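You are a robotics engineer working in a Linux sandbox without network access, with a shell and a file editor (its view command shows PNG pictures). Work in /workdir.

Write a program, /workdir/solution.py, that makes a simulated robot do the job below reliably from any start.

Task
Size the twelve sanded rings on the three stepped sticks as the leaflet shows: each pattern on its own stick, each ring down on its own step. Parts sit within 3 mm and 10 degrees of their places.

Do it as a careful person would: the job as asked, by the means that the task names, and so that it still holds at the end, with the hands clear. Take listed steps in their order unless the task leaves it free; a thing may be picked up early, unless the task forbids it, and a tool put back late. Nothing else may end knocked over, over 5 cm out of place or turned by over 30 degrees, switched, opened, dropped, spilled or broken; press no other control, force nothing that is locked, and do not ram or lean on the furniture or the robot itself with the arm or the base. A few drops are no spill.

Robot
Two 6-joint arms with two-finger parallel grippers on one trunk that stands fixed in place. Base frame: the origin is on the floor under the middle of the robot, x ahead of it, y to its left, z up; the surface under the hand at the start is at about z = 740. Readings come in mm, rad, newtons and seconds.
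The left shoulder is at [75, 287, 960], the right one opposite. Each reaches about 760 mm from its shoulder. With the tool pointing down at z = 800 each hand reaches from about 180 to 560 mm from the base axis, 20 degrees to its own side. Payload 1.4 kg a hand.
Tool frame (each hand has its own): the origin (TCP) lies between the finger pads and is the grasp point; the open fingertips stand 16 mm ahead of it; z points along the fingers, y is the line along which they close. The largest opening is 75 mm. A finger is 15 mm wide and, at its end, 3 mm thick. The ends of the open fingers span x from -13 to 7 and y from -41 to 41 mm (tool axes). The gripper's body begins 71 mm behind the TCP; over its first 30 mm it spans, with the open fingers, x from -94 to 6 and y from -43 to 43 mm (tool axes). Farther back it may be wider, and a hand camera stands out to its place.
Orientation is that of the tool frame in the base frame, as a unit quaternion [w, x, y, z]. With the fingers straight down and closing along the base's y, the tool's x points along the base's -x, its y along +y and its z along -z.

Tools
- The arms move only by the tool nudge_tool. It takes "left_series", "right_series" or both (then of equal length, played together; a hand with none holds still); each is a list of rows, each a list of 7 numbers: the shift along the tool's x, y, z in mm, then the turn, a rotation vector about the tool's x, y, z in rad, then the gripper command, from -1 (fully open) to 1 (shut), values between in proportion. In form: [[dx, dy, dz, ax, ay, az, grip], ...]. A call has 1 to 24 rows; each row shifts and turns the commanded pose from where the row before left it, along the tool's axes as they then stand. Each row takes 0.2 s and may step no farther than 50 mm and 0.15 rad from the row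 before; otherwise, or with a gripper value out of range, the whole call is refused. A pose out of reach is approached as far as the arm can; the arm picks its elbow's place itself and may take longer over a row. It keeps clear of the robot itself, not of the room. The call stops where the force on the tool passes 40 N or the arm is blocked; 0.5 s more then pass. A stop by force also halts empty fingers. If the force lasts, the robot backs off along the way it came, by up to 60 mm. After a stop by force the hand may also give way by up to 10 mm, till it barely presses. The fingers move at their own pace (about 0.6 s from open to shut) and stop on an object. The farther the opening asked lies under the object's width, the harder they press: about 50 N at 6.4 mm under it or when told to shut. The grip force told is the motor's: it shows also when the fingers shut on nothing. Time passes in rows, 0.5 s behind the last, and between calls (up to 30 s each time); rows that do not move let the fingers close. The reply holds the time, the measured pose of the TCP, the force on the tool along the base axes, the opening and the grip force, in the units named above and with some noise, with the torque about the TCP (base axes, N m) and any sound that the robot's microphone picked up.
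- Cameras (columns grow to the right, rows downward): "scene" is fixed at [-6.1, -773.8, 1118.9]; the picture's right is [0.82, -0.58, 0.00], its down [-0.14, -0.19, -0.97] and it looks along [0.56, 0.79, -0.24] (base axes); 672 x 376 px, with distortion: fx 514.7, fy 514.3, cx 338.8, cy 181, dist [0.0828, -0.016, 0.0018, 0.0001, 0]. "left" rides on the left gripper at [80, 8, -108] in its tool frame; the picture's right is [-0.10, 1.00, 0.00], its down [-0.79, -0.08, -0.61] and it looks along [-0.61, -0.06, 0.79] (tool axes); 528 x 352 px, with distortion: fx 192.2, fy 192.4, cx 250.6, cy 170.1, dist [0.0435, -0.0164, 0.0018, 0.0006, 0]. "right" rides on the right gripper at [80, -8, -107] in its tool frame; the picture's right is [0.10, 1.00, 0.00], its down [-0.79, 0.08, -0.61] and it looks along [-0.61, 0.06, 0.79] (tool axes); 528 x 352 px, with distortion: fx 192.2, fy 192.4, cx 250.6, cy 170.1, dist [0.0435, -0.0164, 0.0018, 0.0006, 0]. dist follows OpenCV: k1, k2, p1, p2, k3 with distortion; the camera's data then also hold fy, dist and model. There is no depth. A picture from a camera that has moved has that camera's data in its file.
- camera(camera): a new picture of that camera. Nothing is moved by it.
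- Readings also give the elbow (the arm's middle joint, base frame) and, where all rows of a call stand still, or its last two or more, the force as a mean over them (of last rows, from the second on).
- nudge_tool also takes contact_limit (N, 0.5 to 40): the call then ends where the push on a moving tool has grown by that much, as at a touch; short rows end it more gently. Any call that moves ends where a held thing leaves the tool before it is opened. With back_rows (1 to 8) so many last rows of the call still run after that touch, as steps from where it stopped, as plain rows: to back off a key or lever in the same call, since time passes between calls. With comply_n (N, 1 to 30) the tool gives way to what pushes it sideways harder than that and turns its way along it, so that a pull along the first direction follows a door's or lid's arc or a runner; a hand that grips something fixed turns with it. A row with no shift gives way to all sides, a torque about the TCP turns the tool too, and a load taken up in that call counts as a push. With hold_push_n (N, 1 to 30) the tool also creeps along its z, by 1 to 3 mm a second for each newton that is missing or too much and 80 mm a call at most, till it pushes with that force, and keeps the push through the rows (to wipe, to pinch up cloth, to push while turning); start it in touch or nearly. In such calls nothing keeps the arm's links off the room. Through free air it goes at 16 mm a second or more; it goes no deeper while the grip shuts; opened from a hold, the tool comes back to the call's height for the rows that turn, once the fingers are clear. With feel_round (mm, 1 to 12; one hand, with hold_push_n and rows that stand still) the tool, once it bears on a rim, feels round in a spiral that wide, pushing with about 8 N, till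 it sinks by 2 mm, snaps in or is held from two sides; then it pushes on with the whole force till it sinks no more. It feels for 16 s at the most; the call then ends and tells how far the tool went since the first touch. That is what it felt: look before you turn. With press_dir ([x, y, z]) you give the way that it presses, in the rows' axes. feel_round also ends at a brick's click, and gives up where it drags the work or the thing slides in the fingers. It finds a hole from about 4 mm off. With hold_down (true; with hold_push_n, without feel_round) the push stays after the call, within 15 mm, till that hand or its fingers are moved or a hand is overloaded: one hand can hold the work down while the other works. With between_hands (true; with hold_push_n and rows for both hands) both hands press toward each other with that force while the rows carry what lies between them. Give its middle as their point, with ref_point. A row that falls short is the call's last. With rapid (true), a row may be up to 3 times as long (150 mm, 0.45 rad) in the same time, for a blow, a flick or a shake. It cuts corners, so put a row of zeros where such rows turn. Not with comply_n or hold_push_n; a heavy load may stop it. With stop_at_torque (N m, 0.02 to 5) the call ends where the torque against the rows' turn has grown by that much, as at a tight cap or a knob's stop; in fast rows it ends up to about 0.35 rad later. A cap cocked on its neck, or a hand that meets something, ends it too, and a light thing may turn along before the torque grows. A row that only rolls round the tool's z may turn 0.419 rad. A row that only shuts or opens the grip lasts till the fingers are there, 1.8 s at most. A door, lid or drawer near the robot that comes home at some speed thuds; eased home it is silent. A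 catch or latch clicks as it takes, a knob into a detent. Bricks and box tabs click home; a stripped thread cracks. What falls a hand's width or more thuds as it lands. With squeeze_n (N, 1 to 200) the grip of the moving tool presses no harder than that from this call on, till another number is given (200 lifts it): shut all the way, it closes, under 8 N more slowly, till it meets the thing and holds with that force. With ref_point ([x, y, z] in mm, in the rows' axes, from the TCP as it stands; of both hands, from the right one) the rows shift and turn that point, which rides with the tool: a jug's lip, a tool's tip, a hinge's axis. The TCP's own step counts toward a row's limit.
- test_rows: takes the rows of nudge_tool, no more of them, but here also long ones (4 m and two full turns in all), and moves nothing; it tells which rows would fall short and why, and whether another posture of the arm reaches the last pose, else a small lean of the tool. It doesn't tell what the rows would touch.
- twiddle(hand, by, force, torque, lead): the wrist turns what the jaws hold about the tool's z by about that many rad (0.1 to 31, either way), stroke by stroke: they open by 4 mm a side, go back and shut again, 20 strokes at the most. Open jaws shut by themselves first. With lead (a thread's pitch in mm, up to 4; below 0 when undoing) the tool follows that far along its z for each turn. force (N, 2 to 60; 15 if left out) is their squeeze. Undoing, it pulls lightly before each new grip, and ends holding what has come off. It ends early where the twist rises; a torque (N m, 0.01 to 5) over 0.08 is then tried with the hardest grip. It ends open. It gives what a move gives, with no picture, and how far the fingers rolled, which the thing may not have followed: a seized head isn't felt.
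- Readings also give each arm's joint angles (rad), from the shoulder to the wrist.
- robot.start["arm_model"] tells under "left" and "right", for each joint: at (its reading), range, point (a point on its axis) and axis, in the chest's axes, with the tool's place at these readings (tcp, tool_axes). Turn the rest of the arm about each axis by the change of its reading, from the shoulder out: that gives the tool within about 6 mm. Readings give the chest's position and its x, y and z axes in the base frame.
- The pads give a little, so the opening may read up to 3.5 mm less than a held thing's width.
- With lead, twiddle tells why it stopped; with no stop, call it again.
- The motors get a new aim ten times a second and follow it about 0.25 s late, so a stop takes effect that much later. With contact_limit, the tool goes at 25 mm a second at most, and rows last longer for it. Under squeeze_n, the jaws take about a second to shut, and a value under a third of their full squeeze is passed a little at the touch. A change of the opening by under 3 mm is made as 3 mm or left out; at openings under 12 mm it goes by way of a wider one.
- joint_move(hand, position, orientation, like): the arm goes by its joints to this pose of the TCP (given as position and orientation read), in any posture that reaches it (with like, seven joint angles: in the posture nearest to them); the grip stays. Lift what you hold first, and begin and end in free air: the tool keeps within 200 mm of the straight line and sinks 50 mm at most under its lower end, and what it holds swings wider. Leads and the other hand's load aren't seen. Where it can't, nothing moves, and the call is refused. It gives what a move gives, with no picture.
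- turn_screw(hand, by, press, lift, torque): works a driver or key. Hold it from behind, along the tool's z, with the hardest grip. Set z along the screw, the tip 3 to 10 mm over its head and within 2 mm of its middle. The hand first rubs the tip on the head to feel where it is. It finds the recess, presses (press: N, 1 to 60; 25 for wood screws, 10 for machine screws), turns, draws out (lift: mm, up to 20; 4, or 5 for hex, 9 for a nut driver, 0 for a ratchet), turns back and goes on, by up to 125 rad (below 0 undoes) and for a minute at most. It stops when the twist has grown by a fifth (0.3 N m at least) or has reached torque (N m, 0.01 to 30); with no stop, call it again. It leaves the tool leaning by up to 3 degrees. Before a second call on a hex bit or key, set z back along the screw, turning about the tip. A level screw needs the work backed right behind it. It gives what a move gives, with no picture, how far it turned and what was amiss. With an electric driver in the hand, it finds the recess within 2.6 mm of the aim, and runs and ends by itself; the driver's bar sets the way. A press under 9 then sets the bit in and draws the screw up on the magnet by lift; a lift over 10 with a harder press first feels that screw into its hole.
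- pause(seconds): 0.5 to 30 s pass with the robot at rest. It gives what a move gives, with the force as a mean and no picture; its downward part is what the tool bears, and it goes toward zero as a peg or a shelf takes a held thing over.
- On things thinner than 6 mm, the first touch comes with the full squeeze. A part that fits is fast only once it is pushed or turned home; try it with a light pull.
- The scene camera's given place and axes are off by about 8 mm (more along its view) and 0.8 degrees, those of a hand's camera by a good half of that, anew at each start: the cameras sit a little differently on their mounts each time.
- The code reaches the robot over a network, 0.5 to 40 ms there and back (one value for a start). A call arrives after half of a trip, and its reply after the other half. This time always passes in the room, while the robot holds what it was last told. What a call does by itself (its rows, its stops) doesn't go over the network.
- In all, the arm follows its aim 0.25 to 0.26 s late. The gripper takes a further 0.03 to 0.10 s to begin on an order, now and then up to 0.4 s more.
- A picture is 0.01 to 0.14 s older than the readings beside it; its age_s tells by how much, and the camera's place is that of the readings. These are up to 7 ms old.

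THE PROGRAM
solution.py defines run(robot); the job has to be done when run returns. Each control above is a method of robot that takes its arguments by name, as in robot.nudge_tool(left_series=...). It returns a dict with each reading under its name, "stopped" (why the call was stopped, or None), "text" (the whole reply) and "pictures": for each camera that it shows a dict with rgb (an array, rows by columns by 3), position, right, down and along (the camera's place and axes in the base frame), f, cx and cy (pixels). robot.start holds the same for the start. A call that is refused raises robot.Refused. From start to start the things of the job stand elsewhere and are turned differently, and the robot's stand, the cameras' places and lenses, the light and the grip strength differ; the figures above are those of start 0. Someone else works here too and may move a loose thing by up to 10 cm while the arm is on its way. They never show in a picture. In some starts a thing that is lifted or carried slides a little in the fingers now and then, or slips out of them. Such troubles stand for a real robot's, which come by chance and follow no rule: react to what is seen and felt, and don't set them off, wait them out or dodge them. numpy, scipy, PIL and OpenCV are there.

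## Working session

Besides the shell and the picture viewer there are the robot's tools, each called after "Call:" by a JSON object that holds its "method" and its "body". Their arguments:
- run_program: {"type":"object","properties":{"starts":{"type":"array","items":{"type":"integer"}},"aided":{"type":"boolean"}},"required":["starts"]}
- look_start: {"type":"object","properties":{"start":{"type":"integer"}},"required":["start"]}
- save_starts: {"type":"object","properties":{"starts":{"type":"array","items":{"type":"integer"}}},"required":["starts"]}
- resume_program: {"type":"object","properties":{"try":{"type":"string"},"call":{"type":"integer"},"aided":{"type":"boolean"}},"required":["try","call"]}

Start 0 reads:
clock: 0.0
left_position: [254.2, 98.6, 1016.5]
left_orientation: [0.0, 0.0, 1.0, -0.008]
left_ft_force: [0.3, 0.8, 0.2]
left_moment: [-0.02, 0.0, -0.02]
left_opening: 75.0
left_grip_force: 0.1
left_joint angles: [0.696, 0.152, 0.0, 1.515, 1.464, 1.559, 0.695]
left_elbow: [106.0, 261.2, 1221.0]
right_position: [254.8, -102.9, 1016.0]
right_orientation: [0.007, -0.002, 1.0, 0.002]
right_ft_force: [0.1, 0.2, 0.4]
right_moment: [-0.02, 0.0, -0.01]
right_opening: 75.0
right_grip_force: 0.0
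right_joint angles: [0.693, 0.14, 0.0, 1.531, 1.457, 1.576, 0.691]
right_elbow: [104.0, -264.0, 1221.0]
chest position: [-0.1, 0.1, 959.8]
chest axes: [[1.0, 0.0004, 0.0], [-0.0004, 1.0, 0.0], [0.0, 0.0, 1.0]]
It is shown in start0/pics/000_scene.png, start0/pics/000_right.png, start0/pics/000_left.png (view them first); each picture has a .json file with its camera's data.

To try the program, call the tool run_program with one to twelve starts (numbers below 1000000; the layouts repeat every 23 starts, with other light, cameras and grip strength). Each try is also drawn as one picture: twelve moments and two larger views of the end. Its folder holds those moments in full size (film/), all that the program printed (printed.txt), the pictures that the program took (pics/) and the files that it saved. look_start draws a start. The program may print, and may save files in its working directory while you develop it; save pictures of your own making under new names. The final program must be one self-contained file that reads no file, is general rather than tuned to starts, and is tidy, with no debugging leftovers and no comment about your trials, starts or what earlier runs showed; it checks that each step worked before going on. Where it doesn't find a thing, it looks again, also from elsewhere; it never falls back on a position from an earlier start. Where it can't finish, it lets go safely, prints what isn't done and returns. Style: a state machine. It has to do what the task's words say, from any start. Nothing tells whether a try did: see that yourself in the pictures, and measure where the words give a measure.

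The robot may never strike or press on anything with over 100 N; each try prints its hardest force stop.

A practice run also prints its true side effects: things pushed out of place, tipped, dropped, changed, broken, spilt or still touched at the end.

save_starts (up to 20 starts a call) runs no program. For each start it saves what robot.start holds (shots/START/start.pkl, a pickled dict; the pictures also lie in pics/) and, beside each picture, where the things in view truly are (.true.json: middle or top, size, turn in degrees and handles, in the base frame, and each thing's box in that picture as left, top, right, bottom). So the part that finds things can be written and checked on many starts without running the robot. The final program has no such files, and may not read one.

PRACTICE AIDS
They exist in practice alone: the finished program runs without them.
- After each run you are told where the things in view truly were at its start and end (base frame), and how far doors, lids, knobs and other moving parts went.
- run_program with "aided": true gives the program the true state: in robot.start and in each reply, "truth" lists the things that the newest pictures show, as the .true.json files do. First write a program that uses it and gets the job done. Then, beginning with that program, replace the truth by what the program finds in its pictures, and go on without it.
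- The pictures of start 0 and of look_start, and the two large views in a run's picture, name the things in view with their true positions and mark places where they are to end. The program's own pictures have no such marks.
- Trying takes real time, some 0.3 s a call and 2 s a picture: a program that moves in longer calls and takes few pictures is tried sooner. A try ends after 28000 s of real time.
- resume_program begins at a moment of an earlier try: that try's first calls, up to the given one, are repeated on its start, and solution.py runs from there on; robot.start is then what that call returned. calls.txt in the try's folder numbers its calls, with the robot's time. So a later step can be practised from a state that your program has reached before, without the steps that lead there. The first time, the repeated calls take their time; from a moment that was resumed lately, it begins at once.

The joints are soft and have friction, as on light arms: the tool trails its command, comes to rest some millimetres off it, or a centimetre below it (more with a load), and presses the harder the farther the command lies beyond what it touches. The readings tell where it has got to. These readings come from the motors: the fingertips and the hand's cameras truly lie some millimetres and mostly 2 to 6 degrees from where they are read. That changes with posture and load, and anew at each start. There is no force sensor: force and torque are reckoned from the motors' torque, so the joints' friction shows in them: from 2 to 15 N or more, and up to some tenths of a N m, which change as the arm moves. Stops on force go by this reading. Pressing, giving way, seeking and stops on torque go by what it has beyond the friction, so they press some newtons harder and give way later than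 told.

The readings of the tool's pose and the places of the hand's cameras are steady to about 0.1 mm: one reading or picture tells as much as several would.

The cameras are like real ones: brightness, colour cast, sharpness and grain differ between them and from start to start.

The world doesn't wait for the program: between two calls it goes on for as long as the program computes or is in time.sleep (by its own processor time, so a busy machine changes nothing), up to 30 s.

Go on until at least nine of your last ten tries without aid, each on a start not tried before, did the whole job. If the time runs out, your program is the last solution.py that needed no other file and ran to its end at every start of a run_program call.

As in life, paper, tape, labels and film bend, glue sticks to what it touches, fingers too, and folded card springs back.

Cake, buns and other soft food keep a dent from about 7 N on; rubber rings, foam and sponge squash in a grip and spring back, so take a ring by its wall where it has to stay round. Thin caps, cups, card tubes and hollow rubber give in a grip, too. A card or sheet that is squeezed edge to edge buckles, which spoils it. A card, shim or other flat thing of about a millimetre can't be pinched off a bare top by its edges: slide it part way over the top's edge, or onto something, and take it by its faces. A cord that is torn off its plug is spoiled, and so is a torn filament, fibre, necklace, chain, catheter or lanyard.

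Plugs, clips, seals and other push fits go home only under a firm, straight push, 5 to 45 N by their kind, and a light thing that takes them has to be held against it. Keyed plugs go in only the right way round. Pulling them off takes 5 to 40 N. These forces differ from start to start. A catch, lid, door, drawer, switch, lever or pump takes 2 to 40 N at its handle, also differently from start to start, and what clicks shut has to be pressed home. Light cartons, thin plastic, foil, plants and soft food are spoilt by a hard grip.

```bash
cd /workdir; ls -laR . | head -60; nproc; free -g; python3 --version; pip list 2>/dev/null | head -60
```

```text
.:
total 16
drwxr-xr-x  4 agent agent 4096 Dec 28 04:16 .
drwxr-xr-x 22 root  root  4096 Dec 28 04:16 ..
drwxr-xr-x  2 agent agent 4096 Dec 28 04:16 pics
drwxr-xr-x  3 agent agent 4096 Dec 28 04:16 start0

./pics:
total 8
drwxr-xr-x 2 agent agent 4096 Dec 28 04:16 .
drwxr-xr-x 4 agent agent 4096 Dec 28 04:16 ..

./start0:
total 12
drwxr-xr-x 3 agent agent 4096 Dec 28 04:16 .
drwxr-xr-x 4 agent agent 4096 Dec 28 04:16 ..
drwxr-xr-x 2 agent agent 4096 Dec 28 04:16 pics

./start0/pics:
total 860
drwxr-xr-x 2 agent agent   4096 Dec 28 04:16 .
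drwxr-xr-x 3 agent agent   4096 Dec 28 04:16 ..
-rw-r--r-- 1 agent agent    274 Jan  1  1970 000_left.json
-rw-r--r-- 1 agent agent 221029 Jan  1  1970 000_left.png
-rw-r--r-- 1 agent agent    273 Jan  1  1970 000_right.json
-rw-r--r-- 1 agent agent 289901 Jan  1  1970 000_right.png
-rw-r--r-- 1 agent agent    273 Jan  1  1970 000_scene.json
-rw-r--r-- 1 agent agent 347911 Jan  1  1970 000_scene.png
2
               total        used        free      shared  buff/cache   available
Mem:               3           0           3           0           0           3
Swap:              0           0           0
Python 3.13.15
```

View /workdir/start0/pics/000_scene.png

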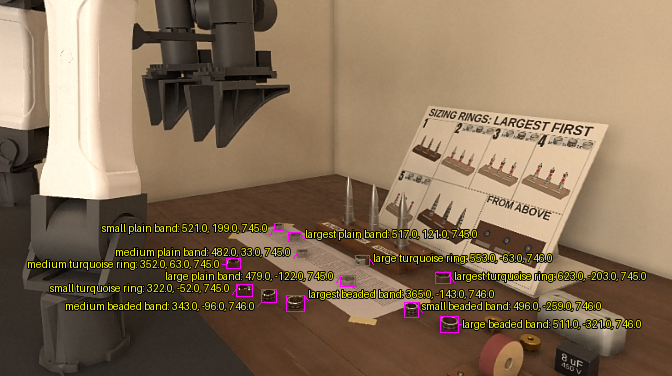

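View /workdir/start0/pics/000_right.png

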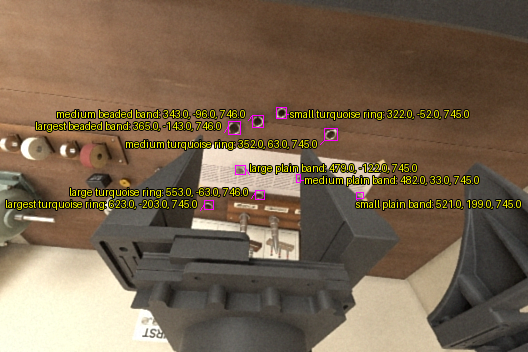

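View /workdir/start0/pics/000_left.png

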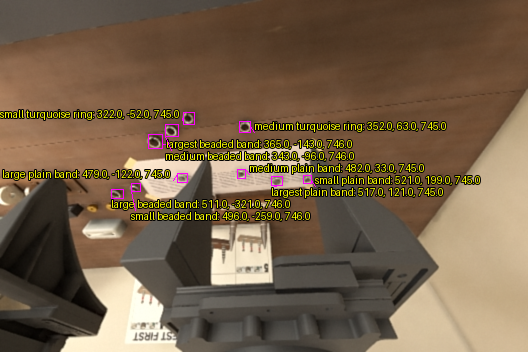

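Call:
{"method": "save_starts", "body": {"starts": [0,1,2,3,4,5,6,7,8,9,10,11,12,13,14,15,16,17,18,19]}}

```text
shots/0: start.pkl, pics/000_scene.true.json, pics/000_right.true.json, pics/000_left.true.json
shots/1: start.pkl, pics/000_scene.true.json, pics/000_right.true.json, pics/000_left.true.json
shots/2: start.pkl, pics/000_scene.true.json, pics/000_right.true.json, pics/000_left.true.json
shots/3: start.pkl, pics/000_scene.true.json, pics/000_right.true.json, pics/000_left.true.json
shots/4: start.pkl, pics/000_scene.true.json, pics/000_right.true.json, pics/000_left.true.json
shots/5: start.pkl, pics/000_scene.true.json, pics/000_right.true.json, pics/000_left.true.json
shots/6: start.pkl, pics/000_scene.true.json, pics/000_right.true.json, pics/000_left.true.json
shots/7: start.pkl, pics/000_scene.true.json, pics/000_right.true.json, pics/000_left.true.json
shots/8: start.pkl, pics/000_scene.true.json, pics/000_right.true.json, pics/000_left.true.json
shots/9: start.pkl, pics/000_scene.true.json, pics/000_right.true.json, pics/000_left.true.json
shots/10: start.pkl, pics/000_scene.true.json, pics/000_right.true.json, pics/000_left.true.json
shots/11: start.pkl, pics/000_scene.true.json, pics/000_right.true.json, pics/000_left.true.json
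shots/12: start.pkl, pics/000_scene.true.json, pics/000_right.true.json, pics/000_left.true.json
shots/13: start.pkl, pics/000_scene.true.json, pics/000_right.true.json, pics/000_left.true.json
shots/14: start.pkl, pics/000_scene.true.json, pics/000_right.true.json, pics/000_left.true.json
shots/15: start.pkl, pics/000_scene.true.json, pics/000_right.true.json, pics/000_left.true.json
shots/16: start.pkl, pics/000_scene.true.json, pics/000_right.true.json, pics/000_left.true.json
shots/17: start.pkl, pics/000_scene.true.json, pics/000_right.true.json, pics/000_left.true.json
shots/18: start.pkl, pics/000_scene.true.json, pics/000_right.true.json, pics/000_left.true.json
shots/19: start.pkl, pics/000_scene.true.json, pics/000_right.true.json, pics/000_left.true.json
```

```bash
cd /workdir; cat start0/pics/*.json; ls -R shots | head -30; python3 -c "
import numpy, scipy, cv2, PIL; print(numpy.__version__, scipy.__version__, cv2.__version__, PIL.__version__)"; python3 -c "import matplotlib" ; python3 -c "import torch"; python3 -c "import sklearn"; which gcc g++ cc
```

```text
{"position": [174.7, 108.4, 1124.0], "right": [0.0975, 0.9951, -0.0143], "down": [0.787, -0.0683, 0.6131], "along": [0.6091, -0.0709, -0.7899], "f": 192.2, "cx": 250.6, "cy": 170.1, "fy": 192.4, "dist": [0.0435, -0.0164, 0.0018, 0.0006, 0], "model": "radial", "age_s": 0.12}{"position": [172.9, -111.3, 1123.0], "right": [-0.1013, 0.9948, 0.0046], "down": [0.7776, 0.0763, 0.6241], "along": [0.6205, 0.0668, -0.7813], "f": 192.2, "cx": 250.6, "cy": 170.1, "fy": 192.4, "dist": [0.0435, -0.0164, 0.0018, 0.0006, 0], "model": "radial", "age_s": 0.1}{"position": [-6.1, -773.8, 1118.9], "right": [0.8178, -0.5755, 0.0], "down": [-0.1361, -0.1934, -0.9716], "along": [0.5592, 0.7946, -0.2365], "f": 514.7, "cx":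 338.8, "cy": 181.0, "fy": 514.3, "dist": [0.0828, -0.016, 0.0018, 0.0001, 0], "model": "radial", "age_s": 0.119}shots:
0
1
10
11
12
13
14
15
16
17
18
19
2
3
4
5
6
7
8
9

shots/0:
pics
start.pkl

shots/0/pics:
000_left.json
000_left.png
000_left.true.json
2.3.5 1.16.1 4.12.0 12.3.0Traceback (most recent call last):
  File "<string>", line 1, in <module>
    import matplotlib
ModuleNotFoundError: No module named 'matplotlib'
Traceback (most recent call last):
  File "<string>", line 1, in <module>
    import torch
ModuleNotFoundError: No module named 'torch'
Traceback (most recent call last):
  File "<string>", line 1, in <module>
    import sklearn
ModuleNotFoundError: No module named 'sklearn'
which: no gcc in (/usr/local/sbin:/usr/local/bin:/usr/sbin:/usr/bin:/sbin:/bin)
which: no g++ in (/usr/local/sbin:/usr/local/bin:/usr/sbin:/usr/bin:/sbin:/bin)
which: no cc in (/usr/local/sbin:/usr/local/bin:/usr/sbin:/usr/bin:/sbin:/bin)
```

Call:
{"method": "save_starts", "body": {"starts": [20,21,22]}}

```text
shots/20: start.pkl, pics/000_scene.true.json, pics/000_right.true.json, pics/000_left.true.json
shots/21: start.pkl, pics/000_scene.true.json, pics/000_right.true.json, pics/000_left.true.json
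shots/22: start.pkl, pics/000_scene.true.json, pics/000_right.true.json, pics/000_left.true.json
```

```bash
cd /workdir; cat shots/0/pics/000_scene.true.json; echo; python3 -c "
import pickle
s=pickle.load(open('shots/0/start.pkl','rb'))
for k,v in s.items():
    if k=='pictures':
        for c,p in v.items(): print(c,{a:(b if a!='rgb' else b.shape) for a,b in p.items()})
    else: print(k,':',v)
"
```

```text
{"time_s": 0.0, "things": [{"name": "largest plain band", "centre": [517.0, 121.0, 745.0], "size": [25.0, 25.0, 10.0], "yaw": 99.0, "tilt": 0, "foot_top_z": [740.0, 750.0], "box": [288, 232, 301, 241]}, {"name": "large plain band", "centre": [479.0, -122.0, 745.0], "size": [23.0, 23.0, 10.0], "yaw": 105.0, "tilt": 0, "foot_top_z": [740.0, 750.0], "box": [340, 275, 355, 286]}, {"name": "medium plain band", "centre": [482.0, 33.0, 745.0], "size": [21.0, 21.0, 10.0], "yaw": -5.0, "tilt": 0, "foot_top_z": [740.0, 750.0], "box": [297, 249, 307, 257]}, {"name": "small plain band", "centre": [521.0, 199.0, 745.0], "size": [19.0, 19.0, 10.0], "yaw": -5.0, "tilt": 0, "foot_top_z": [740.0, 750.0], "box": [274, 223, 283, 230]}, {"name": "largest beaded band", "centre": [365.0, -143.0, 746.0], "size": [25.0, 25.0, 12.0], "yaw": 76.0, "tilt": 0, "foot_top_z": [740.0, 752.0], "box": [286, 295, 304, 311]}, {"name": "large beaded band", "centre": [511.0, -321.0, 746.0], "size": [23.0, 23.0, 12.0], "yaw": -103.0, "tilt": 0, "foot_top_z": [740.0, 752.0], "box": [440, 316, 458, 332]}, {"name": "medium beaded band", "centre": [343.0, -96.0, 746.0], "size": [21.0, 21.0, 12.0], "yaw": 87.0, "tilt": 0, "foot_top_z": [740.0, 752.0], "box": [261, 289, 276, 302]}, {"name": "small beaded band", "centre": [496.0, -259.0, 746.0], "size": [19.0, 19.0, 12.0], "yaw": 173.0, "tilt": 0, "foot_top_z":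 [740.0, 752.0], "box": [404, 302, 418, 317]}, {"name": "largest turquoise ring", "centre": [623.0, -203.0, 745.0], "size": [25.0, 29.0, 11.0], "yaw": 110.0, "tilt": 0, "foot_top_z": [740.0, 751.0], "box": [435, 272, 450, 283]}, {"name": "large turquoise ring", "centre": [553.0, -63.0, 746.0], "size": [23.0, 27.0, 11.0], "yaw": -72.0, "tilt": 2, "foot_top_z": [740.0, 752.0], "box": [355, 255, 369, 265]}, {"name": "medium turquoise ring", "centre": [352.0, 63.0, 745.0], "size": [21.0, 25.0, 11.0], "yaw": -132.0, "tilt": 0, "foot_top_z": [740.0, 751.0], "box": [226, 258, 240, 268]}, {"name": "small turquoise ring", "centre": [322.0, -52.0, 745.0], "size": [19.0, 23.0, 11.0], "yaw": 62.0, "tilt": 0, "foot_top_z": [740.0, 751.0], "box": [236, 284, 252, 296]}]}
stopped : None
text : clock: 0.0
left_position: [254.2, 98.6, 1016.5]
left_orientation: [0.0, 0.0, 1.0, -0.008]
left_ft_force: [0.3, 0.8, 0.2]
left_moment: [-0.02, 0.0, -0.02]
left_opening: 75.0
left_grip_force: 0.1
left_joint angles: [0.696, 0.152, 0.0, 1.515, 1.464, 1.559, 0.695]
left_elbow: [106.0, 261.2, 1221.0]
right_position: [254.8, -102.9, 1016.0]
right_orientation: [0.007, -0.002, 1.0, 0.002]
right_ft_force: [0.1, 0.2, 0.4]
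right_moment: [-0.02, 0.0, -0.01]
right_opening: 75.0
right_grip_force: 0.0
right_joint angles: [0.693, 0.14, 0.0, 1.531, 1.457, 1.576, 0.691]
right_elbow: [104.0, -264.0, 1221.0]
chest position: [-0.1, 0.1, 959.8]
chest axes: [[1.0, 0.0004, 0.0], [-0.0004, 1.0, 0.0], [0.0, 0.0, 1.0]]
clock : 0.0
left_position : [254.2, 98.6, 1016.5]
left_orientation : [0.0, 0.0, 1.0, -0.008]
left_ft_force : [0.3, 0.8, 0.2]
left_moment : [-0.02, 0.0, -0.02]
left_opening : 75.0
left_grip_force : 0.1
left_joint angles : [0.696, 0.152, 0.0, 1.515, 1.464, 1.559, 0.695]
left_elbow : [106.0, 261.2, 1221.0]
right_position : [254.8, -102.9, 1016.0]
right_orientation : [0.007, -0.002, 1.0, 0.002]
right_ft_force : [0.1, 0.2, 0.4]
right_moment : [-0.02, 0.0, -0.01]
right_opening : 75.0
right_grip_force : 0.0
right_joint angles : [0.693, 0.14, 0.0, 1.531, 1.457, 1.576, 0.691]
right_elbow : [104.0, -264.0, 1221.0]
chest position : [-0.1, 0.1, 959.8]
chest axes : [[1.0, 0.0004, 0.0], [-0.0004, 1.0, 0.0], [0.0, 0.0, 1.0]]
scene {'position': array([  -6.1, -773.8, 1118.9]), 'right': array([ 0.8178, -0.5755,  0.    ]), 'down': array([-0.1361, -0.1934, -0.9716]), 'along': array([ 0.5592,  0.7946, -0.2365]), 'f': 514.7, 'cx': 338.8, 'cy': 181.0, 'fy': 514.3, 'dist': array([ 0.0828, -0.016 ,  0.0018,  0.0001,  0.    ]), 'model': 'radial', 'age_s': 0.119, 'rgb': (376, 672, 3)}
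right {'position': array([ 172.9, -111.3, 1123. ]), 'right': array([-0.1013,  0.9948,  0.0046]), 'down': array([0.7776, 0.0763, 0.6241]), 'along': array([ 0.6205,  0.0668, -0.7813]), 'f': 192.2, 'cx': 250.6, 'cy': 170.1, 'fy': 192.4, 'dist': array([ 0.0435, -0.0164,  0.0018,  0.0006,  0.    ]), 'model': 'radial', 'age_s': 0.1, 'rgb': (352, 528, 3)}
left {'position': array([ 174.7,  108.4, 1124. ]), 'right': array([ 0.0975,  0.9951, -0.0143]), 'down': array([ 0.787 , -0.0683,  0.6131]), 'along': array([ 0.6091, -0.0709, -0.7899]), 'f': 192.2, 'cx': 250.6, 'cy': 170.1, 'fy': 192.4, 'dist': array([ 0.0435, -0.0164,  0.0018,  0.0006,  0.    ]), 'model': 'radial', 'age_s': 0.12, 'rgb': (352, 528, 3)}
arm_model : {'left': {'at': [0.69604, 0.15254, 0.0, 1.51564, 1.46346, 1.55823, 0.69499], 'range': [[-2.58309, 3.01942], [-1.53589, 2.05949], [0.0, 0.0], [0.03491, 3.05433], [-1.53589, 1.53589], [0.03491, 3.10669], [-2.05949, 2.05949]], 'point': [[60.0, 300.0, -40.9], [75.3, 287.2, 0.0], [75.3, 287.2, 0.0], [106.1, 261.4, 260.9], [297.7, 101.3, 296.8], [328.6, 75.6, 223.2], [298.3, 100.3, 187.5]], 'axis': [[0.0, 0.0, -1.0], [0.6412, 0.7674, 0.0], [0.0, 0.0, 0.0], [0.6412, 0.7674, 0.0], [0.6412, 0.7674, 0.0], [0.7673, -0.6412, 0.0099], [0.0004, 0.016, 0.9999]], 'slides': [False, False, False, False, False, False, False], 'tcp': [254.2, 98.3, 56.6], 'tool_axes': [[-1.0, 0.0012, 0.0004], [0.0012, 0.9999, -0.016], [-0.0004, -0.016, -0.9999]]}, 'right': {'at': [0.69324, 0.13963, 0.0, 1.5303, 1.45822, 1.57656, 0.69063], 'range': [[-2.58309, 3.01942], [-1.53589, 2.05949], [0.0, 0.0], [0.03491, 3.05433], [-1.53589, 1.53589], [0.03491, 3.10669], [-2.05949, 2.05949]], 'point': [[60.0, -300.0, -40.9], [75.4, -287.2, 0.0], [75.4, -287.2, 0.0], [103.6, -263.7, 261.4], [295.7, -104.1, 296.9], [326.9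, -78.3, 223.4], [297.0, -103.4, 187.6]], 'axis': [[0.0, 0.0, 1.0], [-0.639, 0.7692, 0.0], [0.0, 0.0, 0.0], [-0.639, 0.7692, 0.0], [-0.639, 0.7692, 0.0], [-0.7691, -0.639, -0.0135], [0.0141, 0.0041, -0.9999]], 'slides': [False, False, False, False, False, False, False], 'tcp': [254.9, -102.9, 56.0], 'tool_axes': [[-0.9999, -0.0025, -0.0141], [-0.0025, 1.0, 0.0041], [0.0141, 0.0041, -0.9999]]}}
```

```bash
cd /workdir; mkdir -p v; python3 -c "
import cv2
im=cv2.imread('shots/0/pics/000_scene.png')
c=im[90:350,210:630]
cv2.imwrite('v/a.png',cv2.resize(c,None,fx=4,fy=4,interpolation=cv2.INTER_CUBIC))
import numpy as np
ims=[cv2.imread(f'shots/{i}/pics/000_scene.png') for i in range(23)]
ims.append(ims[0]*0)
for k in range(2):
  g=np.vstack([np.hstack(ims[k*12+r*3:k*12+r*3+3]) for r in range(4)])
  cv2.imwrite(f'v/g{k}.png',g)
"
```

```text
(no output)
```

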